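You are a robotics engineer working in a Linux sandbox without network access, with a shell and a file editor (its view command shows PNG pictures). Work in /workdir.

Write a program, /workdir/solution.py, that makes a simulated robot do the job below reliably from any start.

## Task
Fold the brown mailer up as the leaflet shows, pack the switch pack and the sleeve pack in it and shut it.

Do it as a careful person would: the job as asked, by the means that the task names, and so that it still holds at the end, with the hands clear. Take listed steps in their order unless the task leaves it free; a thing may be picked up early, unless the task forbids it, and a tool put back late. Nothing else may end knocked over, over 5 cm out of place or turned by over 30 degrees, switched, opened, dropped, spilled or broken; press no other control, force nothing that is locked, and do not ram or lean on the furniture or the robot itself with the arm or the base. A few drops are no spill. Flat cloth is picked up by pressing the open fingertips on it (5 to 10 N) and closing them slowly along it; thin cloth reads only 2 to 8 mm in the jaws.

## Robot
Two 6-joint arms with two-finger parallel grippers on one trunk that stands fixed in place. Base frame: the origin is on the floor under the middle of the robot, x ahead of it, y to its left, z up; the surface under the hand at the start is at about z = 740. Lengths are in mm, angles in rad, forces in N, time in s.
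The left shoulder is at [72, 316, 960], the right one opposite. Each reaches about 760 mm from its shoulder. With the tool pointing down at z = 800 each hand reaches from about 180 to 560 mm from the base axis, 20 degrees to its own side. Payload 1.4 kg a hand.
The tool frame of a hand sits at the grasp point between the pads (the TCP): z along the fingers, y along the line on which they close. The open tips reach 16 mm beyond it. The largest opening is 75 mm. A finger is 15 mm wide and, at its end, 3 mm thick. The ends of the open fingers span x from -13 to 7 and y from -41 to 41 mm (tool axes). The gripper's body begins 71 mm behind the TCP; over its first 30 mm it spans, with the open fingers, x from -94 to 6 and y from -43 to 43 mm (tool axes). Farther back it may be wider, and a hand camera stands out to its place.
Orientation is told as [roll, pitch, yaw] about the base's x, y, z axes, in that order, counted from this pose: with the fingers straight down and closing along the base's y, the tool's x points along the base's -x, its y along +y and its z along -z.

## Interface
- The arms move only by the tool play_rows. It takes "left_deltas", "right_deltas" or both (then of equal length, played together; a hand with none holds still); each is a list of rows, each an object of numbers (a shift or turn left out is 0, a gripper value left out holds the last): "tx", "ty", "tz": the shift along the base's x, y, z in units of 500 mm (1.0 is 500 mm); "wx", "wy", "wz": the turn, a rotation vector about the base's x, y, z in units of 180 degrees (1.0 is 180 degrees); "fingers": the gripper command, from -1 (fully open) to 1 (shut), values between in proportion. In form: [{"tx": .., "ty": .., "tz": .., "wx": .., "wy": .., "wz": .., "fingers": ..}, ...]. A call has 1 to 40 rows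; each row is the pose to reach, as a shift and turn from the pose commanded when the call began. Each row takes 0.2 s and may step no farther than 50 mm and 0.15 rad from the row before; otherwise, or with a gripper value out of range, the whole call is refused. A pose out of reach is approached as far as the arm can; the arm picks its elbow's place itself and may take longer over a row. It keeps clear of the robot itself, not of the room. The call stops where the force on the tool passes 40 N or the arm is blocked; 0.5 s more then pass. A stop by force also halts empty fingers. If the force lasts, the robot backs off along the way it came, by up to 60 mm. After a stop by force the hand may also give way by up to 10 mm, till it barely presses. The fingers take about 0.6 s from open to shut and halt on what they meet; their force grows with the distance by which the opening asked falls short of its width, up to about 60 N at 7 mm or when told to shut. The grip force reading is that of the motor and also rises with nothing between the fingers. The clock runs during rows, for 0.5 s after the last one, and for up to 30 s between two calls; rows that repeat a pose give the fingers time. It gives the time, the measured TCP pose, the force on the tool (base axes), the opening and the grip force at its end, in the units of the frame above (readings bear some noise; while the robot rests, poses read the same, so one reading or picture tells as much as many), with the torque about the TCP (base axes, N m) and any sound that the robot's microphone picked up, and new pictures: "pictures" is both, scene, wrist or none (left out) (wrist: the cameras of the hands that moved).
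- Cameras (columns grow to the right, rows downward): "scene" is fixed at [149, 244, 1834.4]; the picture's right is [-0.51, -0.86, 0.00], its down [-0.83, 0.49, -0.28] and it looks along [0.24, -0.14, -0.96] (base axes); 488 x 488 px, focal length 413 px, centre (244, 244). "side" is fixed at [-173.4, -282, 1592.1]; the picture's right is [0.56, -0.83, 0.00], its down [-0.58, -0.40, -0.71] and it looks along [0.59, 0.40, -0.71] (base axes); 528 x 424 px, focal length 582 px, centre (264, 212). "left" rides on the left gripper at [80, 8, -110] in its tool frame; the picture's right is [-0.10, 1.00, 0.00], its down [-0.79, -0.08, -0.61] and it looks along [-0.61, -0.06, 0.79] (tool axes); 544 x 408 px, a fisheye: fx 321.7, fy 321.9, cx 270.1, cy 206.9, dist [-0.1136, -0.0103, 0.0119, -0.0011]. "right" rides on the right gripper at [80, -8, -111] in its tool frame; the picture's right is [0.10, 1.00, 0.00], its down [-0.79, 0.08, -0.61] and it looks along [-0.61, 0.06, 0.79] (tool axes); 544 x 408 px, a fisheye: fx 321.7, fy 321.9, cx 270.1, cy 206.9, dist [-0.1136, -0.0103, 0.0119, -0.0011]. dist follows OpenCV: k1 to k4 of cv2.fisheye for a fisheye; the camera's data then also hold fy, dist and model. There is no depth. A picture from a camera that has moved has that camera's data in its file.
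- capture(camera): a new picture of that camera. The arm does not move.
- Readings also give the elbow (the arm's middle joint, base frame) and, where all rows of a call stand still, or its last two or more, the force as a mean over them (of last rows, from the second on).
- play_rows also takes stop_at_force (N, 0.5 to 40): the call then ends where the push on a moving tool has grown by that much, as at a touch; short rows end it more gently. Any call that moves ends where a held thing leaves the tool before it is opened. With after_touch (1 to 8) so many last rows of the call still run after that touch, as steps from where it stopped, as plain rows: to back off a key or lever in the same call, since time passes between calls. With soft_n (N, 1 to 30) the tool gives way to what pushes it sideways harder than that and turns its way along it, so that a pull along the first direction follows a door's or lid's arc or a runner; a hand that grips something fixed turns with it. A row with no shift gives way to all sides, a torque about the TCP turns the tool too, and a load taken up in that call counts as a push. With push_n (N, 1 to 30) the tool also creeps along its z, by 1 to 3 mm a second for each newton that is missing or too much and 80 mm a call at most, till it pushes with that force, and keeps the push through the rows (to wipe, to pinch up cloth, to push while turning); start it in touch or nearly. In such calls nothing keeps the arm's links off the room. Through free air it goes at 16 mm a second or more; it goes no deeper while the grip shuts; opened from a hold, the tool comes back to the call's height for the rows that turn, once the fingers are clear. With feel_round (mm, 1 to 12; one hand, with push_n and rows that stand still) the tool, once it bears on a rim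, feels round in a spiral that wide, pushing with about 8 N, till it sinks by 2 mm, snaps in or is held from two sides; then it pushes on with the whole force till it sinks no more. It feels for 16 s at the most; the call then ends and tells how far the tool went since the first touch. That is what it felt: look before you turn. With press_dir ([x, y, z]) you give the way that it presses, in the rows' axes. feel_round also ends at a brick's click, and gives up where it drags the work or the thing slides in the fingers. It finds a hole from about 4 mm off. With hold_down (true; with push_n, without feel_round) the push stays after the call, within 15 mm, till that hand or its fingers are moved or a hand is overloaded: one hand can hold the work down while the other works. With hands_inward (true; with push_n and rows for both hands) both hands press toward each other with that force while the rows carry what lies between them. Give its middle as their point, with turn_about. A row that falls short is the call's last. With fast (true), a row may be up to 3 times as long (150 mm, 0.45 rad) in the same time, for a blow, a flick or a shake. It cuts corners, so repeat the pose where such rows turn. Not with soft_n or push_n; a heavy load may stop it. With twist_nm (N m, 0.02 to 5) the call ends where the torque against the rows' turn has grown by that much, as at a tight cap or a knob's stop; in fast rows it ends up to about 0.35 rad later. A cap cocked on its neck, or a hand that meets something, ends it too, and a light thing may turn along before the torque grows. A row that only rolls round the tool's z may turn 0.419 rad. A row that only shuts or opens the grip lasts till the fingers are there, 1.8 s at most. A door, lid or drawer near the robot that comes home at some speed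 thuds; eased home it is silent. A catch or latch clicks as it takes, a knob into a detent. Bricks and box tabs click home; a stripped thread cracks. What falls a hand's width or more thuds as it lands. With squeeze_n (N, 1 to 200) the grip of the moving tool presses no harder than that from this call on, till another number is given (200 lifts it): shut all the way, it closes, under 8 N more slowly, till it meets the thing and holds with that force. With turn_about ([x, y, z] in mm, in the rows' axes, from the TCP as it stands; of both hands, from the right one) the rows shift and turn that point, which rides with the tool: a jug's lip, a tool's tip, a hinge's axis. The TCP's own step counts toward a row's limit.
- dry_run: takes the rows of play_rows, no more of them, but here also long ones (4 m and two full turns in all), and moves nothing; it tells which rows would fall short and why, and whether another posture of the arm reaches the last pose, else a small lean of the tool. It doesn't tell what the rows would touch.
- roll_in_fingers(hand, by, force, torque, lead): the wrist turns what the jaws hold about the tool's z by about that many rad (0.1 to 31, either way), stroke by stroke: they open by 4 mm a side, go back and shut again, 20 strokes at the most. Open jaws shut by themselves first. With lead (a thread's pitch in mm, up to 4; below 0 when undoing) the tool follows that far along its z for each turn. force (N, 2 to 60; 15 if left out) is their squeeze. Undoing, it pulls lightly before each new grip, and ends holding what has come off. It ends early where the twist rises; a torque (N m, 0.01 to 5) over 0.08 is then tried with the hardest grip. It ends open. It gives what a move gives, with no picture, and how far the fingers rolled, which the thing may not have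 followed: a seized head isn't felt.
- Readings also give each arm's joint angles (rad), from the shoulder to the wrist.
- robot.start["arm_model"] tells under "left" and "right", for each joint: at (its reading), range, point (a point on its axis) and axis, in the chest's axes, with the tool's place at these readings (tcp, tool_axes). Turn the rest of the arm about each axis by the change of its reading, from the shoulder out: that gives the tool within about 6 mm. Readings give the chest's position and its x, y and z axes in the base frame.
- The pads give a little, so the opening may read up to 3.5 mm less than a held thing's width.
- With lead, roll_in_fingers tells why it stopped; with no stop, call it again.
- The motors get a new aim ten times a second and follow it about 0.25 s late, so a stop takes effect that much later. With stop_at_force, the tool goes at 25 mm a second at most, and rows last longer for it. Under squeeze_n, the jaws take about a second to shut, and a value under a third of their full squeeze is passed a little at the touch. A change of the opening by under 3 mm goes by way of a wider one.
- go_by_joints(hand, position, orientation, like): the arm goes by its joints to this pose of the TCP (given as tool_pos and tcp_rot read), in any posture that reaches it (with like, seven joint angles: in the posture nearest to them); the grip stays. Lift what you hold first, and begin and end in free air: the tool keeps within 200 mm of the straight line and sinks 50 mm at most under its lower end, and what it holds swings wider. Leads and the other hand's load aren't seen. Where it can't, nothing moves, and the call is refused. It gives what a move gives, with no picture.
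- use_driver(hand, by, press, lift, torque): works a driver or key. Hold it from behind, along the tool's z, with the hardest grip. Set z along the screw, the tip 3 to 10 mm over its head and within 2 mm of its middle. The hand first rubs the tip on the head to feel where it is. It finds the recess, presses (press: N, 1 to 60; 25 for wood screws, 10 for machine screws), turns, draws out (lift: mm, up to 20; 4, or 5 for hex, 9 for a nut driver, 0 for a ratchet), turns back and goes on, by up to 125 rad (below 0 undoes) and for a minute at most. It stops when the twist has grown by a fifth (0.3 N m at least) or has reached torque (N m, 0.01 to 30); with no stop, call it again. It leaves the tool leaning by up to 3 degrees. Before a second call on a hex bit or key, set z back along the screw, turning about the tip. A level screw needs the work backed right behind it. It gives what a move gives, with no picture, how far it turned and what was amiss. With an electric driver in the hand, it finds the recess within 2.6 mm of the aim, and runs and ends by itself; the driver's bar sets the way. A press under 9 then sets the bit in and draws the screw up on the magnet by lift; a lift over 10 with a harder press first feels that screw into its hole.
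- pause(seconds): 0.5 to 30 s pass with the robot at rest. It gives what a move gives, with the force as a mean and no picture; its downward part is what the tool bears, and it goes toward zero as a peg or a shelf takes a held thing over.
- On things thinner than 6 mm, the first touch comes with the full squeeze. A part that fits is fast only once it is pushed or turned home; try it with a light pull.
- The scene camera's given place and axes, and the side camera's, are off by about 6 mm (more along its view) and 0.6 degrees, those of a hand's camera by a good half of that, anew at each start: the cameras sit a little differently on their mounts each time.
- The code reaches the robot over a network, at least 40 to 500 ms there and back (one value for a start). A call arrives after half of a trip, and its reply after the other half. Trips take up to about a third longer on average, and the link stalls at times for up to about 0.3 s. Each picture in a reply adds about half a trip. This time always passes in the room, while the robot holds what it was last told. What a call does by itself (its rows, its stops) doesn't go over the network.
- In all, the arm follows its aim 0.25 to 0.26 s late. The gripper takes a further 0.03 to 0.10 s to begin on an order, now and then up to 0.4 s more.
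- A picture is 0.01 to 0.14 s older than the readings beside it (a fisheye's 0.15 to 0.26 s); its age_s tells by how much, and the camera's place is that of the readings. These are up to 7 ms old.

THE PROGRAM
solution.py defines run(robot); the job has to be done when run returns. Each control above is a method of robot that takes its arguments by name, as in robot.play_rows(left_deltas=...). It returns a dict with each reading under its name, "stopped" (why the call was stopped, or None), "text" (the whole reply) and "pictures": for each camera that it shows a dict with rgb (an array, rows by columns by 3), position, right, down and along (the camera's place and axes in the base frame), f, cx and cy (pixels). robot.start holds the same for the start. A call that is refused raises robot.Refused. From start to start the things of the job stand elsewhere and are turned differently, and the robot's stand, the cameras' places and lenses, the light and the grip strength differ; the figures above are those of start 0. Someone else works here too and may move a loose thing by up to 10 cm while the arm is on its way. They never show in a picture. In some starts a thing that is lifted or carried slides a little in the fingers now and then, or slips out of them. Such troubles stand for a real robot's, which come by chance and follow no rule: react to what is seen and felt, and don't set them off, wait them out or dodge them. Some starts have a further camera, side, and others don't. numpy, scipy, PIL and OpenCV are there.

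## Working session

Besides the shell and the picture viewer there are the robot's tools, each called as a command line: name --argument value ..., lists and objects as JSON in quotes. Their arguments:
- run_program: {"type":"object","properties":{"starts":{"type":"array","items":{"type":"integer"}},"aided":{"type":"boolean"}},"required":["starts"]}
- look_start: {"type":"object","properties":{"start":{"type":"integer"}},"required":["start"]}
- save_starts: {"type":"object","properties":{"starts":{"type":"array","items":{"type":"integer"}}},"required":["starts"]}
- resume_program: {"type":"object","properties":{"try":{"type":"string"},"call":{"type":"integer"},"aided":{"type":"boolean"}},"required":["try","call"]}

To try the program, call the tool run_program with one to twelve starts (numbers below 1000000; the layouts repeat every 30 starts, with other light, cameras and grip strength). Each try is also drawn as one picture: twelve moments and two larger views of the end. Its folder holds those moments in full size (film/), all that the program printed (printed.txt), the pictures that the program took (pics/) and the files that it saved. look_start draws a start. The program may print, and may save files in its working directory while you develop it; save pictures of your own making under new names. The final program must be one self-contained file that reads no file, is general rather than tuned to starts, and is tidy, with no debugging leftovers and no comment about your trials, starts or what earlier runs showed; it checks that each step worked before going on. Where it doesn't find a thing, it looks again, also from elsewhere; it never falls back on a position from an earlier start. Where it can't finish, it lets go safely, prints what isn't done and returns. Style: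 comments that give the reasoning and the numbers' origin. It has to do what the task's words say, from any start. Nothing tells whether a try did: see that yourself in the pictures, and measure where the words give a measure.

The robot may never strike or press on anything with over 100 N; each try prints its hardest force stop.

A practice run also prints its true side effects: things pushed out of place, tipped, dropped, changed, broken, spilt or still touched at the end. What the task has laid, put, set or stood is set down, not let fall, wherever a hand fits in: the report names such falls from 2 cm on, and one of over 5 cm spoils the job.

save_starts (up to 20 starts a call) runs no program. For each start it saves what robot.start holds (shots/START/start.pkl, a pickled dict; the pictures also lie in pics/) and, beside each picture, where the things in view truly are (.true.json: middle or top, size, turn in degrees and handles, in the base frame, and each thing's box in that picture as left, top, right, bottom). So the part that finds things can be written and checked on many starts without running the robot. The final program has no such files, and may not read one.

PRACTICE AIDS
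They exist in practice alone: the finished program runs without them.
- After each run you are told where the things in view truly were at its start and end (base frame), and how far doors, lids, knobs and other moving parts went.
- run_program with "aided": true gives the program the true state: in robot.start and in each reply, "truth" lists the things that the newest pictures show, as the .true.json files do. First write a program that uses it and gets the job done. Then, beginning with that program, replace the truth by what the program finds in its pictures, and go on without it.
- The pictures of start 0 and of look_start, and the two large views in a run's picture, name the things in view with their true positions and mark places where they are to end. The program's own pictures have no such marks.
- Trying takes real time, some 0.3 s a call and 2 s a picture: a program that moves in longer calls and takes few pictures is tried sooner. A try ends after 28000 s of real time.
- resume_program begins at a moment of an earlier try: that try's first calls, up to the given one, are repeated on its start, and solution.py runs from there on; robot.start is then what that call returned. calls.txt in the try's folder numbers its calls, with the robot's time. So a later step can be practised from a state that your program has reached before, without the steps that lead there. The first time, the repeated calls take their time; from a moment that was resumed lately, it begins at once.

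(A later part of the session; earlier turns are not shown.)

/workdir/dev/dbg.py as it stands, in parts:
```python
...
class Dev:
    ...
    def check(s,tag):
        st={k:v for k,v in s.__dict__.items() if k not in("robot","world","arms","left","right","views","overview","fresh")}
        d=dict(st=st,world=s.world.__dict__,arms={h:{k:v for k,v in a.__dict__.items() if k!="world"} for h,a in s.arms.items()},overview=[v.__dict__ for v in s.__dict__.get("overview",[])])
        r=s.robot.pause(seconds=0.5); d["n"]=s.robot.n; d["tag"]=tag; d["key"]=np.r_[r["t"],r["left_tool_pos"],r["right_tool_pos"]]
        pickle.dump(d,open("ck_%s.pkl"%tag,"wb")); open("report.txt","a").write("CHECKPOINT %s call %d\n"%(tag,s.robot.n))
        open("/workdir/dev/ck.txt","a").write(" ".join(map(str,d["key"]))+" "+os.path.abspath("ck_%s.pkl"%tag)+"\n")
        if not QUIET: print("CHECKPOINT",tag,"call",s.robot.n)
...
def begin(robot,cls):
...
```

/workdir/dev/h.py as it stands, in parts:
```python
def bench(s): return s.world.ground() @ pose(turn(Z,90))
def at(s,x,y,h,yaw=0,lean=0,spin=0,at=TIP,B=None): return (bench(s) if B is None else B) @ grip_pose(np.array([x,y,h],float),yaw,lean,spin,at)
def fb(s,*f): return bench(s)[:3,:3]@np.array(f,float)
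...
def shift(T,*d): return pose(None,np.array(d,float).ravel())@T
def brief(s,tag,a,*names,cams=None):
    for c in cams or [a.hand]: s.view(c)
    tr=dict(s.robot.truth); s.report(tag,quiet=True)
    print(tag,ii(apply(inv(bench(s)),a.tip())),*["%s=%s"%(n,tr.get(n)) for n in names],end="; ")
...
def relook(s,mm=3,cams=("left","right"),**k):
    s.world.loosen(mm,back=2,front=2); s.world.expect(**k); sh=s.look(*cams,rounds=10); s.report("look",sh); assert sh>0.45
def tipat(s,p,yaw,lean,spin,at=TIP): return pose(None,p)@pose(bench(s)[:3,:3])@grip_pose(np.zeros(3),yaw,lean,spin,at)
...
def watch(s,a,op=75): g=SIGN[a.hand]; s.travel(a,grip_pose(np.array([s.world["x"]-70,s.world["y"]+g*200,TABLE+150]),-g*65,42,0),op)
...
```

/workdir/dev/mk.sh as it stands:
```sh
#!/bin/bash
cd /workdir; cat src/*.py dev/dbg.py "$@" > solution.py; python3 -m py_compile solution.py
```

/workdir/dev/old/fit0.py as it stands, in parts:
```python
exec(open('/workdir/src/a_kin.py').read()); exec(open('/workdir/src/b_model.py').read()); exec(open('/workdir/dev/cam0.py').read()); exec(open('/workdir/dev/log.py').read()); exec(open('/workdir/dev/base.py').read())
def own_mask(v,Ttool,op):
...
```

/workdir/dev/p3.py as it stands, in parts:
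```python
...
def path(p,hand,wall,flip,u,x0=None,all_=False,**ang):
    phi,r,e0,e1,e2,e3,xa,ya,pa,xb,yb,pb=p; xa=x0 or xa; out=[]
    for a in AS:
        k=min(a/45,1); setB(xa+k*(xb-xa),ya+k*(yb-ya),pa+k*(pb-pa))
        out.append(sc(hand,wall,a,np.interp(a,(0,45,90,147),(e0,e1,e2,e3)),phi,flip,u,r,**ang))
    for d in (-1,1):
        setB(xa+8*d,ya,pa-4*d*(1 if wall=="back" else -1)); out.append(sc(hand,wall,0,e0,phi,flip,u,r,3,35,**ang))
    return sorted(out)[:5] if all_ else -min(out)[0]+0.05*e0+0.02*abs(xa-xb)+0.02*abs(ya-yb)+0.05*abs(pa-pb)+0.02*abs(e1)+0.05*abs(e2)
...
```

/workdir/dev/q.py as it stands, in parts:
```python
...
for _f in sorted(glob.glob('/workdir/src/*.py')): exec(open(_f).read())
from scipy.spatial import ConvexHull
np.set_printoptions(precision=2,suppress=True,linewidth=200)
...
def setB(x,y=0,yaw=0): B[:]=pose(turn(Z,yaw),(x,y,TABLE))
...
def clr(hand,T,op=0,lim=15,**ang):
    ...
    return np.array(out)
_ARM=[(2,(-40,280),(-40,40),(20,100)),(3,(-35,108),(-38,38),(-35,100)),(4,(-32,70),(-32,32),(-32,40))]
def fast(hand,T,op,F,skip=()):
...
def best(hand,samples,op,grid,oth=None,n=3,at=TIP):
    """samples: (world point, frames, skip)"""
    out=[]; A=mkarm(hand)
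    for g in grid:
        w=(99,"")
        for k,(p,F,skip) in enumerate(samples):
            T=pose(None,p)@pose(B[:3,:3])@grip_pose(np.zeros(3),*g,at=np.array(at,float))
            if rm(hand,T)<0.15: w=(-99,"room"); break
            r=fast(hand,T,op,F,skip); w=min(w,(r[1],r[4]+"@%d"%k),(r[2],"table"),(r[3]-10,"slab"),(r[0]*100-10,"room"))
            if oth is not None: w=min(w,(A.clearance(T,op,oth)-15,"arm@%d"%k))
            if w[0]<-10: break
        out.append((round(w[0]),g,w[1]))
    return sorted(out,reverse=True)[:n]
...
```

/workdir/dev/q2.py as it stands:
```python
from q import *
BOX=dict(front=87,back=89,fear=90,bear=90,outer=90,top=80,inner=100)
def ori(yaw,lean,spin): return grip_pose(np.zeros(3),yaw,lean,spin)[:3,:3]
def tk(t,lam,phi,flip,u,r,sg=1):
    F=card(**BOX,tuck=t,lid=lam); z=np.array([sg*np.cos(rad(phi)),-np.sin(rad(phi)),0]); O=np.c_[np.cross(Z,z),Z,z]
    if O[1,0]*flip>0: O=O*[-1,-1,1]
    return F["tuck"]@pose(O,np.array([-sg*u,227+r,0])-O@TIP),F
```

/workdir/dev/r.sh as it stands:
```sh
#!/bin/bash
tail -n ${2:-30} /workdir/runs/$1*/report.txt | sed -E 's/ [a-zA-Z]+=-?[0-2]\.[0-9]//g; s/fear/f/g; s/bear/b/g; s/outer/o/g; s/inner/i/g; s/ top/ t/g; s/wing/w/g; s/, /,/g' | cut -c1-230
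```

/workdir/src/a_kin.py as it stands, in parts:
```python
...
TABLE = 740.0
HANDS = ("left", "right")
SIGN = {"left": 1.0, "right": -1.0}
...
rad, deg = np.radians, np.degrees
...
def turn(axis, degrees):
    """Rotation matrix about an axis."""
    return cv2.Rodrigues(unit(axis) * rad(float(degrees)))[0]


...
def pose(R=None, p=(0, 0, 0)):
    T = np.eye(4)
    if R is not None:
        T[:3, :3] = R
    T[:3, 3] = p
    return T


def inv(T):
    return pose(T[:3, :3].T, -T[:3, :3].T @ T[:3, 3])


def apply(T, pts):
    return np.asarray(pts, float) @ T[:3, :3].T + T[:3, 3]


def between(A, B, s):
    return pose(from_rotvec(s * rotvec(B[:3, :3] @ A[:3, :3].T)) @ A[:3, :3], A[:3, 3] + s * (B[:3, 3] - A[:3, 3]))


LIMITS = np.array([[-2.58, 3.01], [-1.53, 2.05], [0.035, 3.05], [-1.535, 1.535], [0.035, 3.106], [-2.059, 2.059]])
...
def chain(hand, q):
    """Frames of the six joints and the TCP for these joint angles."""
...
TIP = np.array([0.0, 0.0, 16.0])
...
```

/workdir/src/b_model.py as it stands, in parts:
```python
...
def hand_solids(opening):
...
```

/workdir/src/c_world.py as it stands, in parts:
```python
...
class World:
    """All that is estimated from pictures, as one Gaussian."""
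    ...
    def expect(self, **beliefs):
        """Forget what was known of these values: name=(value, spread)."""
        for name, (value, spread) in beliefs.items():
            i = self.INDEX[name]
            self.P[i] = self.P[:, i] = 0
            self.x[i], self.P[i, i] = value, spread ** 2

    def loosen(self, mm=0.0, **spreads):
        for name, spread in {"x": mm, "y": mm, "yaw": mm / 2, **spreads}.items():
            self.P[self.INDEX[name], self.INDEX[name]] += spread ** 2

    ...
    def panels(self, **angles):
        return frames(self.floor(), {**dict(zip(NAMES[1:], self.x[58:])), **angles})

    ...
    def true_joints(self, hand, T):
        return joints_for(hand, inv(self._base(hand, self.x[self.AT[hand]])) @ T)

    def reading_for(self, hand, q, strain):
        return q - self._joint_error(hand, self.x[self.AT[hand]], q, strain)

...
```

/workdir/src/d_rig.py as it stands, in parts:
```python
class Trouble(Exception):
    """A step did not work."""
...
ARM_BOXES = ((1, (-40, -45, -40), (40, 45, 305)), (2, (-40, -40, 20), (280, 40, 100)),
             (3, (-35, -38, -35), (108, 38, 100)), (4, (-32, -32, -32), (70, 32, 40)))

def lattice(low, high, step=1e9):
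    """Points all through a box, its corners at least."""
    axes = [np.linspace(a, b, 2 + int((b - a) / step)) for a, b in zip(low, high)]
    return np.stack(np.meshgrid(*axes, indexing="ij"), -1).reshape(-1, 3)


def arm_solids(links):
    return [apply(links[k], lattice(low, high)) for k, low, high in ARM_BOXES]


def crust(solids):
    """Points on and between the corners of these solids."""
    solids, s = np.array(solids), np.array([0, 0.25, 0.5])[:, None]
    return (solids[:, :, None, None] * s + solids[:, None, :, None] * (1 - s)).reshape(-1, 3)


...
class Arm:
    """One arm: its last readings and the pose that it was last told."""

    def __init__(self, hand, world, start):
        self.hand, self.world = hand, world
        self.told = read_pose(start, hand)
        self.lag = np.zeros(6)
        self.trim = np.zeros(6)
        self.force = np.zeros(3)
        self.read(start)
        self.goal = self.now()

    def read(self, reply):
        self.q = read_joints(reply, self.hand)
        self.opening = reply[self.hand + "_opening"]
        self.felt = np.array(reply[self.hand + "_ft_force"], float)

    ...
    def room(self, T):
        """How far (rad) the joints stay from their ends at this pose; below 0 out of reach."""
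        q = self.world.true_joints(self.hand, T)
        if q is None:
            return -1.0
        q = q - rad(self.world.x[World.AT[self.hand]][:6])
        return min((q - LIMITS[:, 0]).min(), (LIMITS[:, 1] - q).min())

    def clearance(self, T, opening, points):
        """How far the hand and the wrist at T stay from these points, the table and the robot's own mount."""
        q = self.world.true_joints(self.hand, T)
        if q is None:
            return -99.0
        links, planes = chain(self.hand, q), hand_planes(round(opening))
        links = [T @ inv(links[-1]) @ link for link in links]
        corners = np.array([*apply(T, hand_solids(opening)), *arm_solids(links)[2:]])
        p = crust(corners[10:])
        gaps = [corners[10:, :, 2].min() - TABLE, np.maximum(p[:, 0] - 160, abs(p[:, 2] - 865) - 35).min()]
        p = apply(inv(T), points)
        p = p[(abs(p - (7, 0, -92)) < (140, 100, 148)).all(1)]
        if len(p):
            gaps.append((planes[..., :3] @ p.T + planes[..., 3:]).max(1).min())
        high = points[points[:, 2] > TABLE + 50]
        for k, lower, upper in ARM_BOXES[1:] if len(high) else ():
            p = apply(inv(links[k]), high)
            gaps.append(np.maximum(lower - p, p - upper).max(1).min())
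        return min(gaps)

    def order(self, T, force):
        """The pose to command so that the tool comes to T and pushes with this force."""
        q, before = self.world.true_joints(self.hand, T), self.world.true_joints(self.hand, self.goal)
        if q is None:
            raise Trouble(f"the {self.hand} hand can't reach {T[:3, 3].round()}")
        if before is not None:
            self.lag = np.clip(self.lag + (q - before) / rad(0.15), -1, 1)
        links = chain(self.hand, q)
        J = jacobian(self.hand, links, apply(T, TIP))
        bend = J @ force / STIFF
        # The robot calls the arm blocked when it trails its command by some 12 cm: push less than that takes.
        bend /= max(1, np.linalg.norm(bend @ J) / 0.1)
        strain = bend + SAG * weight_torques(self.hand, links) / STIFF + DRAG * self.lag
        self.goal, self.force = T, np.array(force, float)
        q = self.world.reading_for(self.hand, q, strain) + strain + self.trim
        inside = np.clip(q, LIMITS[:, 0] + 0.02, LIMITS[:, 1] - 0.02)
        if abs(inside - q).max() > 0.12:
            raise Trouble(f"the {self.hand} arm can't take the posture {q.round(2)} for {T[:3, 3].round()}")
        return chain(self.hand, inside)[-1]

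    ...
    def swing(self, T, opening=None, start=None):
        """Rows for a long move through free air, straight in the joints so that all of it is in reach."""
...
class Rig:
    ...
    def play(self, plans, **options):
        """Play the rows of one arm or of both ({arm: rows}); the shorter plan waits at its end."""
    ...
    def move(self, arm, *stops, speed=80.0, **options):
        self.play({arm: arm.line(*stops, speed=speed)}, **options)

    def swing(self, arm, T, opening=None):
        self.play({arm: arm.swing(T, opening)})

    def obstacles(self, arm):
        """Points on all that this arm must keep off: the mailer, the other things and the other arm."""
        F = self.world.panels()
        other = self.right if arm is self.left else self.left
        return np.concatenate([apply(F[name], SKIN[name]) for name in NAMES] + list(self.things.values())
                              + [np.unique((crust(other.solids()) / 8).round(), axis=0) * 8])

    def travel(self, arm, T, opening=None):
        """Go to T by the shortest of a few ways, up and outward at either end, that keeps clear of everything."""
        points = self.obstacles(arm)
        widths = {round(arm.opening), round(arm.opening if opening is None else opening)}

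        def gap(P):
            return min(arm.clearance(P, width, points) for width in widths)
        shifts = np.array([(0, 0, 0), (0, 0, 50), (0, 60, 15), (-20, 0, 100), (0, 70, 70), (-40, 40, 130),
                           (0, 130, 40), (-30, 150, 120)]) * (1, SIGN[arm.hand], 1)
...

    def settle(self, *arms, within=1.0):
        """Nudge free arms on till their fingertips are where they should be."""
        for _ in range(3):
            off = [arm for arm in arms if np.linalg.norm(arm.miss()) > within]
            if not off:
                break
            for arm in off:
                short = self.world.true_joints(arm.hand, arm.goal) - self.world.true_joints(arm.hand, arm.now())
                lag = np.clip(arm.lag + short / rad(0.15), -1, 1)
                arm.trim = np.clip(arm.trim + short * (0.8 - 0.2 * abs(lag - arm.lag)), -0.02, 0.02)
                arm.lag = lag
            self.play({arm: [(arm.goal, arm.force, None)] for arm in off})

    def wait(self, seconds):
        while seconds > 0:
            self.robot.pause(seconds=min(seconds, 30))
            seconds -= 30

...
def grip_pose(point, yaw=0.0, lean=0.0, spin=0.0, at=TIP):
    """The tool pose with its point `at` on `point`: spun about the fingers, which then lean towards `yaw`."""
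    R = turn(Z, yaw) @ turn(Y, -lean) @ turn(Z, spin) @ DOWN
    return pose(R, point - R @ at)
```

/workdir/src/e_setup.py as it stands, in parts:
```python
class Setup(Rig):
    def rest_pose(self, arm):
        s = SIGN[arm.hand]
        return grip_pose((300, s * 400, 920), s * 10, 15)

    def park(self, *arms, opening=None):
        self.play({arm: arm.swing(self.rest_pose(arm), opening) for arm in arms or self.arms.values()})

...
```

```bash
cd /workdir; sed -i 's/(3, (-35, -38, -35), (108, 38, 100))/(3, (-32, -33, -32), (105, 33, 94))/' src/d_rig.py; sed -i 's/(3,(-35,108),(-38,38),(-35,100))/(3,(-32,105),(-33,33),(-32,94))/' dev/q.py
cat >> dev/h.py <<'E'
def side_hold(s,a,F=8):
    g=SIGN[a.hand]; T=at(s,-12,g*90,25,0,36,0)
    s.travel(a,shift(T,fb(s,-10,0,52)),34); s.move(a,T,dict(open=0,rows=3),dict(rows=2),dict(force=(0,0,-F)),speed=60); assert a.opening>6
def side_off(s,a): s.move(a,dict(force=(0,0,0)),dict(open=30,rows=3),shift(a.goal,fb(s,-10,0,58)),speed=70)
def slide(s,a,x0,y0,psi,F=8):
    B=bench(s); G=pose(turn(Z,psi),(x0,y0,TABLE)); H=inv(B)@a.goal
    s.move(a,*[dict(to=between(B,G,k)@H,force=(0,0,-1)) for k in np.linspace(0,1,7)],dict(force=(0,0,-F)),speed=80); s.world.expect(x=(x0,4),y=(y0,4),yaw=(psi-90,2))
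def pack(s,a,c,yaw,wd):
    g=SIGN[a.hand]; p=np.array([*c,TABLE+4.])
    _,yaw,lean=max((min(a.room(grip_pose(p+60*Z,y,l)),0.25)-l/300,y,l) for y in (yaw,yaw+180) for l in (8,15,22,30))
    T=grip_pose(p,yaw,lean); s.travel(a,shift(T,0,0,40),75); s.move(a,T,speed=50); s.settle(a,within=2); s.move(a,dict(open=0,rows=6),squeeze_n=15); print("pack op",a.opening)
    s.move(a,shift(T,0,0,60)); G=at(s,-3,0,8+(18 if g>0 else 0),-g*90,lean,0); U=shift(G,fb(s,-10,0,85-18*(g>0)))
    s.swing(a,shift(U,fb(s,-20,g*90,0))); s.move(a,U,shift(G,0,0,12),speed=80); s.settle(a,within=2); s.move(a,G,dict(force=(0,0,-2)),speed=40); brief(s,"put",a,"M","lid",cams=["side",a.hand])
    s.move(a,dict(open=wd+7,rows=3),squeeze_n=200); s.move(a,U,speed=70); brief(s,"left",a,"M","lid"); print()
def tuck_pose(s,a,t,lam,out=0,phi=40,flip=-1,u=56,r=25):
    sg=SIGN[a.hand]; z=np.array([sg*np.cos(rad(phi)),-np.sin(rad(phi)),0]); O=np.c_[np.cross(Z,z),Z,z]
    if O[1,0]*flip>0: O=O*[-1,-1,1]
    return s.world.panels(tuck=t,lid=lam)["tuck"]@pose(O,np.array([-sg*u,227+r,0])-O@TIP-out*z)
def tuck(s,a,top=115,wait=40):
    w=s.world; K=lambda *k,**kw:tuck_pose(s,a,*k,**kw)
    s.travel(a,K(0,w["lid"],45),34); s.move(a,K(0,w["lid"]),dict(open=0,rows=3),dict(rows=2),speed=50); assert a.opening>1
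    s.move(a,*[dict(to=K(t,-t/4.4),force=fb(s,min(t/15,4),0,-2)) for t in np.linspace(0,top,12)],dict(rows=2,force=fb(s,4,0,-2))); brief(s,"tuck",a,"tuck","lid","back","M",cams=["side","right"]); s.wait(wait)
    s.move(a,*[K(t,l) for t,l in ((95,-15),(80,-8),(62,-3))],dict(open=30,rows=3),K(62,-3,50),speed=60); brief(s,"rest",a,"tuck","lid","back","M",cams=["side","left"]); print()
    relook(s,1,tuck=(60,6),lid=(-3,4))
def wing(s,a,wait=25):
    g=SIGN[a.hand]; w=s.world; n="wing"+a.hand[0].upper(); o0,o1=np.array((-75,65,90)),np.array((-20,65,50))
    def P(e,u=118,off=5):
        o=o0+np.clip((e-20)/80,0,1)*(o1-o0); return tipat(s,apply(w.panels(**{n:e})[n],(-g*u,162,-off)),g*o[0],o[1],g*o[2])
    N=lambda e:0.8*w.panels(**{n:e})[n][:3,2]
    e0=w[n]; s.travel(a,P(e0,165,26),0); s.move(a,P(e0,120,26),*[dict(to=P(e),force=N(e)) for e in np.linspace(e0,158,12)],dict(rows=2,force=N(150)),speed=70); brief(s,n,a,n,"lid","M",cams=["side",a.hand]); s.wait(wait)
    s.move(a,*[P(e) for e in (120,95,70)],P(60,130,20),speed=100); brief(s,"rest",a,n,"lid"); print(); watch(s,a); w.loosen(1,lid=3); relook(s,1,**{n:(88,6)})
E
cat > dev/e10.py <<'E'
QUIET=True
def run(robot):
    s,tag=begin(robot,Setup); L,R=s.left,s.right; w=s.world
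    if tag=="box":
        side_hold(s,L); s.park(R); slide(s,L,400,0,-48); side_off(s,L); s.park(L); watch(s,R); relook(s,1,cams=("right","scene"))
        pack(s,R,(404,-323),-107,54); s.park(R); s.check("p1"); tag="p1"
    if tag=="p1":
        side_hold(s,R); slide(s,R,400,0,48); side_off(s,R); s.park(R); watch(s,L); relook(s,1,cams=("left","scene"))
        pack(s,L,(565,371),3,46); s.park(L); side_hold(s,R); slide(s,R,408,-15,-12,12); watch(s,L); w.loosen(0,lid=2); relook(s,1); s.check("p2"); tag="p2"
    if tag=="p2":
        tuck(s,L); slide(s,R,395,0,0); wing(s,L); side_hold(s,L); side_off(s,R); wing(s,R); side_off(s,L); watch(s,L); relook(s,1); s.check("wings")
E
bash dev/mk.sh dev/h.py dev/e10.py
```

```text
(no output)
```

resume_program --try "runs/060_start26" --call 287 --aided true

```text
start 26: the program crashed; ended at 733 s after 28 calls; force stops 0; side effects: sm box right dust is still touched; picture: runs/061_start26/film.png
truly, at the start (base frame, mm): brown mailer middle [392.0, 27.0, 742.0], turned -76.0 degrees; switch pack middle [404.0, -317.0, 749.0], turned -107.0 degrees; brown mailer inside top [395.0, 28.0, 743.0], turned -76.0 degrees; sleeve pack middle [565.0, 377.0, 748.0], turned 3.0 degrees; brown mailer right front ear middle [336.0, -105.0, 742.0], turned to -0.0 degrees (shut 90.0, open 0.0); brown mailer right outer wall middle [421.0, -93.0, 742.0], turned to -0.0 degrees (shut 90.0, open 0.0); brown mailer right wall top middle [429.0, -126.0, 742.0], turned to -0.0 degrees (shut 90.0, open 0.0); brown mailer right inner wall middle [437.0, -158.0, 742.0], turned to -0.0 degrees (shut 90.0, open 0.0); brown mailer front wall middle [307.0, 7.0, 742.0], turned to -0.0 degrees (shut 90.0, open 0.0);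 brown mailer right back ear middle [502.0, -64.0, 742.0], turned to -0.0 degrees (shut 90.0, open 0.0); brown mailer back wall middle [476.0, 48.0, 742.0], turned to -0.0 degrees (shut 90.0, open 0.0); brown mailer left front ear middle [281.0, 119.0, 742.0], turned to -0.0 degrees (shut 90.0, open 0.0); brown mailer left inner wall middle [346.0, 213.0, 742.0], turned to -0.0 degrees (shut 90.0, open 0.0); brown mailer left outer wall middle [362.0, 148.0, 742.0], turned to -0.0 degrees (shut 90.0, open 0.0); brown mailer right lid wing middle [584.0, -33.0, 742.0], turned to -0.0 degrees (shut 90.0, open 0.0); brown mailer left wall top middle [354.0, 181.0, 742.0], turned to -0.0 degrees (shut 90.0, open 0.0)
truly, at the end (base frame, mm): brown mailer middle [385.0, 173.0, 741.0], turned -163.0 degrees; switch pack middle [394.0, 14.0, 749.0], turned -138.0 degrees; brown mailer inside top [386.0, 170.0, 743.0], turned -163.0 degrees; sleeve pack middle [565.0, 377.0, 748.0], turned 3.0 degrees; brown mailer right lid wing middle [301.0, 89.0, 858.0], turned to -1.3 degrees (shut 90.0, open 0.0); brown mailer back wall middle [401.0, 119.0, 772.0], turned to 89.0 degrees (shut 90.0, open 0.0); brown mailer right outer wall middle [295.0, 146.0, 772.0], turned to 89.6 degrees (shut 90.0, open 0.0); brown mailer right inner wall middle [302.0, 148.0, 774.0], turned to 100.4 degrees (shut 90.0, open 0.0); brown mailer right wall top middle [298.0, 147.0, 803.0], turned to 78.8 degrees (shut 90.0, open 0.0); brown mailer lid middle [401.0, 120.0, 857.0], turned to 2.5 degrees (shut 90.0, open 0.0); brown mailer tuck flap middle [400.0, 122.0, 939.0], turned to 0.0 degrees (shut 90.0, open 0.0); brown mailer left back ear middle [480.0, 169.0, 771.0], turned to 89.5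 degrees (shut 90.0, open 0.0); brown mailer front wall middle [367.0, 229.0, 772.0], turned to 86.1 degrees (shut 90.0, open 0.0); brown mailer left lid wing middle [502.0, 144.0, 858.0], turned to -16.5 degrees (shut 90.0, open 0.0); brown mailer left inner wall middle [467.0, 199.0, 774.0], turned to 101.4 degrees (shut 90.0, open 0.0); brown mailer left wall top middle [471.0, 200.0, 803.0], turned to 77.7 degrees (shut 90.0, open 0.0)
truly, parts that move: brown mailer right front ear turns from 90 (shut) to 0 (open) degrees: -0 at the start, -0 to -0 on the way, -0 at the end; brown mailer right outer wall turns from 90 (shut) to 0 (open) degrees: -0 at the start, -0 to 90.3 on the way, 89.6 at the end; brown mailer right wall top turns from 90 (shut) to 0 (open) degrees: -0 at the start, -0 to 98.5 on the way, 78.8 at the end; brown mailer right inner wall turns from 90 (shut) to 0 (open) degrees: -0 at the start, -0 to 110.9 on the way, 100.4 at the end; brown mailer front wall turns from 90 (shut) to 0 (open) degrees: -0 at the start, -0 to 87.6 on the way, 86.1 at the end; brown mailer right back ear turns from 90 (shut) to 0 (open) degrees: -0 at the start, -0 to 89.5 on the way, 89.5 at the end; brown mailer back wall turns from 90 (shut) to 0 (open) degrees: -0 at the start, -0 to 90 on the way, 89 at the end; brown mailer left front ear turns from 90 (shut) to 0 (open) degrees: -0 at the start, -0 to 154.9 on the way, 89.5 at the end
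resumed /workdir/runs/060_start26/ck_box.pkl mismatch 0.4
pack op 54.0
put (-4,-2,4) M=(376, 166, 741, -165, 0) lid=1.5; left (-13,2,97) M=(377, 168, 741, -164, 0) lid=1.5; 
   # 315 the right forearm leant on something, up to 7 N
Traceback (most recent call last):
  File "solution.py", line 1160, in run
    side_hold(s,R); slide(s,R,400,0,48); side_off(s,R); s.park(R); watch(s,L); relook(s,1,cams=("left","scene"))
    ~~~~~~~~~^^^^^
  File "solution.py", line 1124, in side_hold
    s.travel(a,shift(T,fb(s,-10,0,52)),34); s.move(a,T,dict(open=0,rows=3),dict(rows=2),dict(force=(0,0,-F)),speed=60); assert a.opening>6
                                                                                                                               ^^^^^^^^^^^
AssertionError
```

```bash
cd /workdir; bash dev/r.sh 061 4 | cut -c1-170; cd dev; cat > /tmp/a.py <<'E'
from q2 import *
for psi in (-40,-48,-60):
  setB(400,0,psi)
  for p in ((-3,0,8),(-13,0,93),(-33,-90,93),(-60,-90,93),(-60,-180,93)): print(psi,p,clr("right",P(*p,90,8,0),54,20,**BOX))
E
python3 - < /tmp/a.py
```

```text
296 t691 look 0.75 | 398.8 5.6 -137.7 front=87 back=89 fR=89 bR=89 oR=90 tR=86 iR=101 fL=89 bL=89 wL=-17 oL=90 tL=82 iL=98 || M=(400,11,741,-138,0) back=89 bL=90 front=86
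308 t710 put  | 398.8 5.6 -137.7 front=87 back=89 fR=89 bR=89 oR=90 tR=86 iR=101 fL=89 bL=89 wL=-17 oL=90 tL=82 iL=98 || M=(376,166,741,-165,0) back=89 bL=90 bR=90 iL=101
311 t714 left  | 398.8 5.6 -137.7 front=87 back=89 fR=89 bR=89 oR=90 tR=86 iR=101 fL=89 bL=89 wL=-17 oL=90 tL=82 iL=98 || M=(377,168,741,-164,0) back=89 bL=90 bR=90 iL=10
CHECKPOINT p1 call 313
-40 (-3, 0, 8) room 0.79 floor:f+0=4 front:f+2=12 back:f-3=13 lid:f-2=7 tuck:fore0=19 wingL:f-2=8
-40 (-13, 0, 93) room 0.54 lid:f-2=17 tuck:f-2=15
-40 (-33, -90, 93) room 0.77
-40 (-60, -90, 93) room 0.77
-40 (-60, -180, 93) room 0.85 slab=30
-48 (-3, 0, 8) room 0.79 floor:f-0=4 front:f+2=12 back:f-3=13 lid:f-2=7 wingL:f-2=8
-48 (-13, 0, 93) room 0.53 lid:f-2=17 tuck:f-2=15
-48 (-33, -90, 93) room 0.76
-48 (-60, -90, 93) room 0.75 slab=33
-48 (-60, -180, 93) room 0.87 slab=20
-60 (-3, 0, 8) room 0.78 floor:f+0=4 front:f+2=12 back:f-3=13 lid:f-2=7 tuck:fore0=14 wingL:f-2=8
-60 (-13, 0, 93) room 0.52 lid:f-2=17 tuck:f-2=15
-60 (-33, -90, 93) room 0.73 slab=33
-60 (-60, -90, 93) room 0.71 slab=33
-60 (-60, -180, 93) room 0.83 slab=15
```

```bash
cd /workdir; python3 - <<'E'
s=open('/workdir/src/d_rig.py').read()
i=s.index("    def travel(self"); j=s.index("    def settle(self")
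s=s[:i]+'''    def route(self, arm, T, opening=None):
        """Rows to T along the shortest way that keeps clear of everything, by way of some places round the two ends."""
        points, ends = self.obstacles(arm), (arm.goal, T)
        widths = {round(arm.opening), round(arm.opening if opening is None else opening)}

        def gap(P):
            return arm.clearance(P, widths, points)
        tight = [(apply(E, TIP), gap(E)) for E in ends]

        def lack(P, free):
            """20 mm of room are asked (the arm cuts corners by half of that), less close to a tight end."""
            return min(20, *(g - 1 + 0.12 * np.linalg.norm(apply(P, TIP) - p) for p, g in tight)) - free

        def leg(P, goal):
            rows, worst, free = [], 0.0, gap(P)
            for Q, force, _ in arm.swing(goal, None, P):
                free, before = gap(Q), free
                worst = max(worst, lack(Q, free))
                if worst > 10:
                    break
                # Where there is little room, the way is checked more finely and gone at half speed.
                if min(free, before) < 35:
                    finer = [between(P, Q, k) for k in (0.25, 0.5, 0.75)]
                    worst = max(worst, *(lack(E, gap(E)) for E in finer))
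                    rows.append((finer[1], force, opening))
                rows.append((Q, force, opening))
                P = Q
            return rows, worst
        rows, worst = leg(*ends)
        if worst <= 1:
            return rows
        out, dice = np.array([1, SIGN[arm.hand], 1]), np.random.default_rng(0)
        shifts = out * np.array([(0, 0, 50), (0, 60, 15), (-50, 0, 20), (-20, 0, 100), (0, 70, 70), (-40, 40, 130),
                                 (0, 130, 40), (-30, 150, 120)])
        places = [P for E in ends for P in [pose(None, d) @ E for d in shifts] + [E @ pose(None, -70 * Z)]]
        places += [pose(None, out * dice.uniform((-150, -60, 0), (50, 150, 220))) @ between(*ends, dice.random())
                   for _ in range(40)]
        places = [*ends] + [P for P in places if arm.room(P) > 0.05 and lack(P, gap(P)) < 3]
        q = np.array([self.world.true_joints(arm.hand, P) for P in places]) * (1, 1, 1, 0.5, 0.5, 0.3)
        cost, known = 0.1 + np.linalg.norm(q[:, None] - q, axis=2), {}
        for _ in range(150):
            came, way = csgraph.dijkstra(cost, indices=0, return_predecessors=True)[1], [1]
            while way[0]:
                way.insert(0, came[way[0]])
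            legs = list(zip(way, way[1:]))
            new = next((k for k in legs if k not in known), None)
            if new is None and max(known[k][1] for k in legs) <= 10:
                return [row for k in legs for row in known[k][0]]
            if new is None:
                break
            known[new] = _, worst = leg(places[new[0]], places[new[1]])
            cost[new] += 0.15 * max(worst - 1, 0) + 100 * (worst > 10)
        raise Trouble(f"the {arm.hand} hand finds no clear way to {T[:3, 3].round()}")

    def travel(self, arm, T, opening=None):
        self.play({arm: self.route(arm, T, opening)})

'''+s[j:]
i=s.index("    def clearance(self"); j=s.index("    def order(self")
s=s[:i]+'''    def clearance(self, T, openings, points):
        """How far the arm at T and its load stay from these points, the table and the robot's own mount."""
        q = self.world.true_joints(self.hand, T)
        if q is None:
            return -99.0
        links = chain(self.hand, q)
        links = T @ inv(links[-1]) @ np.array(links)
        corners = np.array([*apply(T, hand_solids(max(openings))), *arm_solids(links)[2:]])
        p = crust(corners[10:])
        gaps = [corners[..., 2].min() - TABLE, np.maximum(p[:, 0] - 160, abs(p[:, 2] - 865) - 35).min()]
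        p = apply(inv(T), points)
        p = p[(abs(p - (7, 0, -92)) < (140, 100, 148)).all(1)]
        for planes in map(hand_planes, openings) if len(p) else ():
            gaps.append((planes[..., :3] @ p.T + planes[..., 3:]).max(1).min())
        high = points[points[:, 2] > TABLE + 50]
        boxes = [(links[k], lower, upper, high) for k, lower, upper in ARM_BOXES[1:] if len(high)]
        if self.load is not None:
            seat, half = self.load
            boxes.append((T @ seat, -half, half, points))
            gaps.append(apply(T @ seat, lattice(-half, half))[:, 2].min() - TABLE)
        for frame, lower, upper, near in boxes:
            p = apply(inv(frame), near)
            gaps.append(np.maximum(lower - p, p - upper).max(1).min())
        return min(gaps)

'''+s[j:]
s=s.replace('''    """One arm: its last readings and the pose that it was last told."""
''','''    """One arm: its last readings and the pose that it was last told."""
    load = None     # what it carries: that thing's pose in the tool frame and its half sizes
''')
open('/workdir/src/d_rig.py','w').write(s)
s=open('/workdir/src/a_kin.py').read().replace("from scipy.spatial import ConvexHull","from scipy.sparse import csgraph\nfrom scipy.spatial import ConvexHull"); open('/workdir/src/a_kin.py','w').write(s)
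s=open('/workdir/dev/q.py').read().replace("A.clearance(T,op,oth)","A.clearance(T,[op],oth)"); open('/workdir/dev/q.py','w').write(s)
s=open('/workdir/dev/h.py').read()
s=s.replace("s.swing(a,shift(U,fb(s,-20,g*90,0))); s.move(a,U,shift","a.load=(inv(T)@pose(turn(Z,yaw),p+5*Z),np.array([58,wd/2,9])); s.travel(a,U); a.load=None; s.move(a,shift")
s+="def away(s,a): s.travel(a,s.rest_pose(a),75)\n"
open('/workdir/dev/h.py','w').write(s)
s=open('/workdir/dev/e10.py').read().replace("s.park(","away(s,"); open('/workdir/dev/e10.py','w').write(s)
E
bash dev/mk.sh dev/h.py dev/e10.py
```

```text
(no output)
```

resume_program --try "runs/060_start26" --call 287 --aided true

```text
start 26: the program crashed; ended at 701 s after 13 calls; force stops 0; side effects: sm switches is still touched; picture: runs/062_start26/film.png
truly, at the start (base frame, mm): brown mailer middle [392.0, 27.0, 742.0], turned -76.0 degrees; switch pack middle [404.0, -317.0, 749.0], turned -107.0 degrees; brown mailer inside top [395.0, 28.0, 743.0], turned -76.0 degrees; sleeve pack middle [565.0, 377.0, 748.0], turned 3.0 degrees; brown mailer right front ear middle [336.0, -105.0, 742.0], turned to -0.0 degrees (shut 90.0, open 0.0); brown mailer right outer wall middle [421.0, -93.0, 742.0], turned to -0.0 degrees (shut 90.0, open 0.0); brown mailer right wall top middle [429.0, -126.0, 742.0], turned to -0.0 degrees (shut 90.0, open 0.0); brown mailer right inner wall middle [437.0, -158.0, 742.0], turned to -0.0 degrees (shut 90.0, open 0.0); brown mailer front wall middle [307.0, 7.0, 742.0], turned to -0.0 degrees (shut 90.0, open 0.0); brown mailer right back ear middle [502.0, -64.0, 742.0], turned to -0.0 degrees (shut 90.0, open 0.0); brown mailer back wall middle [476.0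, 48.0, 742.0], turned to -0.0 degrees (shut 90.0, open 0.0); brown mailer left front ear middle [281.0, 119.0, 742.0], turned to -0.0 degrees (shut 90.0, open 0.0); brown mailer left inner wall middle [346.0, 213.0, 742.0], turned to -0.0 degrees (shut 90.0, open 0.0); brown mailer left outer wall middle [362.0, 148.0, 742.0], turned to -0.0 degrees (shut 90.0, open 0.0); brown mailer right lid wing middle [584.0, -33.0, 742.0], turned to -0.0 degrees (shut 90.0, open 0.0); brown mailer left wall top middle [354.0, 181.0, 742.0], turned to -0.0 degrees (shut 90.0, open 0.0)
truly, at the end (base frame, mm): brown mailer middle [400.0, 10.0, 741.0], turned -137.0 degrees; switch pack middle [404.0, -317.0, 809.0], turned -107.0 degrees; brown mailer inside top [403.0, 7.0, 743.0], turned -137.0 degrees; sleeve pack middle [565.0, 377.0, 748.0], turned 3.0 degrees; brown mailer right lid wing middle [363.0, -104.0, 858.0], turned to -1.3 degrees (shut 90.0, open 0.0); brown mailer right wall top middle [334.0, -51.0, 803.0], turned to 78.7 degrees (shut 90.0, open 0.0); brown mailer right outer wall middle [332.0, -53.0, 772.0], turned to 89.6 degrees (shut 90.0, open 0.0); brown mailer right inner wall middle [337.0, -48.0, 774.0], turned to 100.5 degrees (shut 90.0, open 0.0); brown mailer lid middle [440.0, -33.0, 857.0], turned to 0.8 degrees (shut 90.0, open 0.0); brown mailer back wall middle [439.0, -32.0, 772.0], turned to 88.7 degrees (shut 90.0, open 0.0); scrap tray middle [505.0, -590.0, 754.0], turned -90.0 degrees; brown mailer right front ear middle [311.0, -26.0, 772.0], turned to 89.5 degrees (shut 90.0, open 0.0); brown mailer tuck flap middle [440.0, -33.0, 939.0], turned to 0.0 degrees (shut 90.0, open 0.0); brown mailer left lid wing middle [521.0,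 33.0, 858.0], turned to -16.5 degrees (shut 90.0, open 0.0); brown mailer front wall middle [361.0, 54.0, 772.0], turned to 86.1 degrees (shut 90.0, open 0.0); rusty switch middle [410.0, -700.0, 744.0], turned -85.0 degrees
truly, parts that move: brown mailer right front ear turns from 90 (shut) to 0 (open) degrees: -0 at the start, -0 to 89.5 on the way, 89.5 at the end; brown mailer right outer wall turns from 90 (shut) to 0 (open) degrees: -0 at the start, -0 to 89.6 on the way, 89.6 at the end; brown mailer right wall top turns from 90 (shut) to 0 (open) degrees: -0 at the start, -0 to 78.7 on the way, 78.7 at the end; brown mailer right inner wall turns from 90 (shut) to 0 (open) degrees: -0 at the start, -0 to 100.5 on the way, 100.5 at the end; brown mailer front wall turns from 90 (shut) to 0 (open) degrees: -0 at the start, -0 to 86.1 on the way, 86.1 at the end; brown mailer right back ear turns from 90 (shut) to 0 (open) degrees: -0 at the start, -0 to -0 on the way, -0 at the end; brown mailer back wall turns from 90 (shut) to 0 (open) degrees: -0 at the start, -0 to 88.7 on the way, 88.7 at the end; brown mailer left front ear turns from 90 (shut) to 0 (open) degrees: -0 at the start, -0 to -0 on the way, -0 at the end
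resumed /workdir/runs/060_start26/ck_box.pkl mismatch 0.4
pack op 54.0
Traceback (most recent call last):
  File "solution.py", line 1178, in run
    pack(s,R,(404,-323),-107,54); away(s,R); s.check("p1"); tag="p1"
    ~~~~^^^^^^^^^^^^^^^^^^^^^^^^
  File "solution.py", line 1153, in pack
    a.load=(inv(T)@pose(turn(Z,yaw),p+5*Z),np.array([58,wd/2,9])); s.travel(a,U); a.load=None; s.move(a,shift(G,0,0,12),speed=80); s.settle(a,within=2); s.move(a,G,dict(force=(0,0,-2)),speed=40); brief(s,"put",a,"M","lid",cams=["side",a.hand])
                                                                   ~~~~~~~~^^^^^
  File "solution.py", line 839, in travel
    self.play({arm: self.route(arm, T, opening)})
                    ~~~~~~~~~~^^^^^^^^^^^^^^^^^
  File "solution.py", line 836, in route
    raise Trouble(f"the {arm.hand} hand finds no clear way to {T[:3, 3].round()}")
<run_path>.Trouble: the right hand finds no clear way to [390.  13. 849.]
```

```bash
cd /workdir/dev; cat > off.py <<'E'
"""offline rig from a checkpoint: from off import *; s=load(run,tag)"""
from v import *
exec(open('/workdir/dev/h.py').read())
def load(run,tag,cls=None):
    d=pickle.load(open(glob.glob('/workdir/runs/%s*'%run)[0]+'/ck_%s.pkl'%tag,'rb')); C=cls or Setup
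    s=C.__new__(C); s.things={}; s.__dict__.update(d["st"]); s.world=World(); s.world.__dict__.update(d["world"]); s.arms={}
    for h in HANDS:
        a=Arm.__new__(Arm); a.__dict__.update(d["arms"][h]); a.world=s.world; s.arms[h]=a
    s.left,s.right=s.arms.values(); return s
def teleport(a,T,op=None):
    a.goal=T; a.q=a.world.reading_for(a.hand,a.world.true_joints(a.hand,T),np.zeros(6)); a.told=chain(a.hand,a.q)[-1]
    if op is not None: a.opening=op
E
cat > /tmp/a.py <<'E'
from off import *
s=load("060","box"); w=s.world; w["x"],w["y"],w["yaw"]=399,5,-138; a=s.right
teleport(s.left,s.rest_pose(s.left))
p=np.array([404,-323,744.]); T=grip_pose(p,73,8); teleport(a,shift(T,0,0,60),54); a.load=(inv(T)@pose(turn(Z,73),p+5*Z),np.array([58,27,9]))
U=at(s,-13,0,93,90,8,0); pts=s.obstacles(a); print(len(pts),a.clearance(a.goal,[54],pts),a.clearance(U,[54],pts))
t=time.time()
for k in range(100): a.clearance(U,[54],pts)
print(time.time()-t)
for x,y,h in ((-13,-60,93),(-40,-100,93),(-40,-160,93),(-30,-220,93),(0,-260,93),(60,-260,93)):
    V=at(s,x,y,h,90,8,0); print(V[:3,3].round(),round(a.room(V),2),round(a.clearance(V,[54],pts)))
E
python3 - < /tmp/a.py
```

```text
4118 60.000000000000114 16.060938019429045
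0.1509099006652832
[344. -27. 849.] 0.7 16
[296. -34. 849.] 0.78 26
[252. -74. 849.] 0.86 26
[ 214. -121.  849.] 0.73 15
[ 204. -170.  849.] 0.58 15
[ 244. -215.  849.] 0.61 33
```

```bash
cd /workdir; python3 - <<'E'
s=open('/workdir/src/d_rig.py').read()
i=s.index("        places += [pose(None, out * dice"); j=s.index("        raise Trouble(f\"the {arm.hand} hand finds no clear")
s=s[:i]+'''        nodes, known = [*ends], {}
        for count in (20, 100, 200):
            places += [pose(None, out * dice.uniform((-200, -50, -30), (50, 200, 200)) * dice.random() ** 0.5)
                       @ between(*ends, np.clip(dice.uniform(-0.5, 1.5), 0, 1)) for _ in range(count)]
            nodes, places = nodes + [P for P in places if arm.room(P) > 0.05 and lack(P, gap(P)) < 3], []
            q = np.array([self.world.true_joints(arm.hand, P) for P in nodes]) * (1.5, 1, 1, 0.5, 0.5, 0.3)
            # Short legs are the likeliest to be free, so a long one costs more than its parts.
            cost = 0.08 + np.linalg.norm(q[:, None] - q, axis=2) ** 1.3
            for _ in range(20 + count):
                total = cost.copy()
                for k, (_, worst) in known.items():
                    total[k] += 0.15 * max(worst - 1, 0) + 100 * (worst > 10)
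                came, way = csgraph.dijkstra(total, indices=0, return_predecessors=True)[1], [1]
                while way[0]:
                    way.insert(0, came[way[0]])
                legs = list(zip(way, way[1:]))
                new = [k for k in legs if k not in known]
                if new:
                    k = max(new, key=cost.item)
                    known[k] = leg(nodes[k[0]], nodes[k[1]])
                elif max(known[k][1] for k in legs) <= 10:
                    return [row for k in legs for row in known[k][0]]
                else:
                    break
'''+s[j:]
open('/workdir/src/d_rig.py','w').write(s)
E
cd dev; sed -i '/^t=time/,$d' /tmp/a.py; cat >> /tmp/a.py <<'E'
for x,yaw in ((399,-138),(425,-135)):
  w["x"],w["yaw"]=x,yaw; U=at(s,-13,0,93,90,8,0); pts=s.obstacles(a)
  t=time.time(); r=s.route(a,U); print(time.time()-t,len(r)); print([(*map(int,T[:3,3]),round(a.clearance(T,[54],pts))) for T,_,_ in r[::3]])
E
python3 - < /tmp/a.py
```

```text
4118 60.000000000000114 16.060938019429045Traceback (most recent call last):
  File "<stdin>", line 8, in <module>
  File "<string>", line 303, in route
q.Trouble: the right hand finds no clear way to [389.  13. 849.]
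```

```bash
cd /workdir/dev; sed -i '/^for x,yaw/,$d' /tmp/a.py; cp /tmp/a.py /tmp/b.py; cat >> /tmp/b.py <<'E'
print(w.true_joints("right",a.goal),w.true_joints("right",U),a.room(a.goal))
for y in (73,-107):
  print([round(a.room(grip_pose(p+60*Z,y,l)),2) for l in (8,15,22,30)])
W=[a.goal]+[at(s,x,y,h,90,8,0) for x,y,h in ((60,-260,93),(-40,-160,93))]+[U]
for A,B_ in zip(W,W[1:]): print([round(a.clearance(T,[54],pts)) for T,_,_ in a.swing(B_,None,A)])
E
python3 - < /tmp/b.py
```

```text
4118 60.000000000000114 16.060938019429045
[-0.01  0.44  1.95  0.73  1.43 -1.28] [0.77 0.83 1.17 1.01 1.57 0.03] 0.817955815258985
[np.float64(0.82), np.float64(0.79), np.float64(0.73), np.float64(0.65)]
[np.float64(0.23), np.float64(0.16), np.float64(0.08), np.float64(-0.01)]
[69, 37, 35, 38, 34, 33]
[36, 13, 15, 26, 26]
[30, 31, 27, 22, 16]
```

```bash
cd /workdir; python3 - <<'E'
s=open('/workdir/src/d_rig.py').read()
i=s.index("    def route(self"); j=s.index("    def travel(self")
s=s[:i]+'''    def route(self, arm, T, opening=None):
        """Rows to T that keep clear of everything: two trees of postures grow from the ends till they meet."""
        if arm.room(T) < -0.05:
            raise Trouble(f"the {arm.hand} hand can't reach {T[:3, 3].round()}")
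        points, ends = self.obstacles(arm), [self.world.true_joints(arm.hand, E) for E in (arm.goal, T)]
        widths = {round(arm.opening), round(arm.opening if opening is None else opening)}
        base = T @ inv(chain(arm.hand, ends[1])[-1])
        tight = [(apply(E, TIP), arm.clearance(E, widths, points)) for E in (arm.goal, T)]
        lever = np.array([400, 350, 350, 250, 200, 130])    # about the mm that the hand goes for each rad

        def far(a, b):
            return np.linalg.norm((a - b) * lever, axis=-1)

        def check(q):
            """The pose, its room, and what that lacks of 20 mm (the arm cuts corners), or less near a tight end."""
            P = base @ chain(arm.hand, q)[-1]
            free = arm.clearance(P, widths, points)
            return P, free, min(20, *(g + 0.12 * np.linalg.norm(apply(P, TIP) - p) for p, g in tight)) - free

        def reach(a, b, slack):
            """The postures on the straight way from a towards b, as far as it is free."""
            way, free = [a], 0
            while far(way[-1], b) > 0.01:
                q = way[-1] + (b - way[-1]) * min(1, np.clip(free - 10, 12, 45) / far(way[-1], b))
                _, free, lack = check(q)
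                if lack > slack:
                    break
                way.append(q)
            return way

        def grow(tree, target, slack):
            nearest = int(far(np.array([path[-1] for path in tree]), target).argmin())
            way = reach(tree[nearest][-1], target, slack)
            tree += [tree[nearest] + [q] for q in way[1:]]
            return tree[-1 if len(way) > 1 else nearest]
        trees, dice = [[[q]] for q in ends], np.random.default_rng(0)
        shifts = np.array([(0, 0, 0), (0, 0, 60), (0, 70, 20), (-60, 0, 30), (-30, 60, 120)]) * (1, SIGN[arm.hand], 1)
        first = [self.world.true_joints(arm.hand, pose(None, d) @ E) for d in shifts for E in (arm.goal, T)]
        for k in range(1200):
            slack = min(2 + k / 40, 11)
            target = first[k] if k < len(first) else None
            if target is None:
                target = (ends[k % 2] + (ends[1 - k % 2] - ends[k % 2]) * dice.random()
                          + dice.normal(0, (0.4, 0.5, 0.5, 0.4, 0.3, 0.3)))
            if k > 1:
                target = np.clip(target, LIMITS[:, 0] + 0.12, LIMITS[:, 1] - 0.12)
            one = grow(trees[k % 2], target, slack)
            other = grow(trees[1 - k % 2], one[-1], slack)
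            if far(one[-1], other[-1]) <= 0.01:
                break
        else:
            raise Trouble(f"the {arm.hand} hand finds no clear way to {T[:3, 3].round()}")
        way = (one + other[-2::-1])[::-1 if k % 2 else 1]
        for _ in range(8 * (len(way) - 2)):
            i, j = sorted(dice.integers(0, len(way) - 1, 2))
            a, b = (way[n] + (way[n + 1] - way[n]) * dice.choice(ways) for n, ways in ((i, (0, 0.5)), (j, (0.5, 1))))
            if i < j and far(reach(a, b, slack / 2)[-1], b) <= 0.01:
                way = way[:i + 1] + [a, b] + way[j + 1:]
                way = way[:1] + [q for p, q in zip(way, way[1:]) if far(p, q) > 0.01]
        # 170 mm/s in the open, and half of that where there is little room.
        rows, step = [], 17
        for a, b in zip(way, way[1:]):
            while far(a, b) > 0.01:
                a = a + (b - a) * min(1, step / far(a, b))
                P, free, _ = check(a)
                rows.append((P, np.zeros(3), opening))
                step = 34 if free > 35 else 17
        return rows or [(T, np.zeros(3), opening)]

'''+s[j:]
open('/workdir/src/d_rig.py','w').write(s)
s=open('/workdir/src/a_kin.py').read().replace("from scipy.sparse import csgraph\n",""); open('/workdir/src/a_kin.py','w').write(s)
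E
cd dev; cat >> /tmp/a.py <<'E'
for x,yaw in ((399,-138),(425,-135)):
  w["x"],w["yaw"]=x,yaw; U=at(s,-13,0,93,90,8,0); pts=s.obstacles(a)
  t=time.time(); r=s.route(a,U); print(time.time()-t,len(r)); print([(*map(int,T[:3,3]),round(a.clearance(T,[54],pts))) for T,_,_ in r[::4]])
E
python3 - < /tmp/a.py
```

```text
4118 60.000000000000114 16.060938019429045
0.6112418174743652 28
[(415, -313, 831, 69), (476, -199, 944, 73), (461, -76, 1087, 44), (382, 4, 1223, 148), (407, 35, 1047, 48), (389, 29, 922, 25), (370, 14, 859, 25)]
0.7575514316558838 31
[(414, -315, 830, 69), (479, -217, 933, 50), (481, -104, 1058, 52), (439, -28, 1163, 102), (440, 9, 1022, 20), (425, 19, 943, 20), (411, 20, 896, 20), (413, 15, 862, 17)]
```

```bash
cd /workdir; bash dev/mk.sh dev/h.py dev/e10.py
```

```text
(no output)
```

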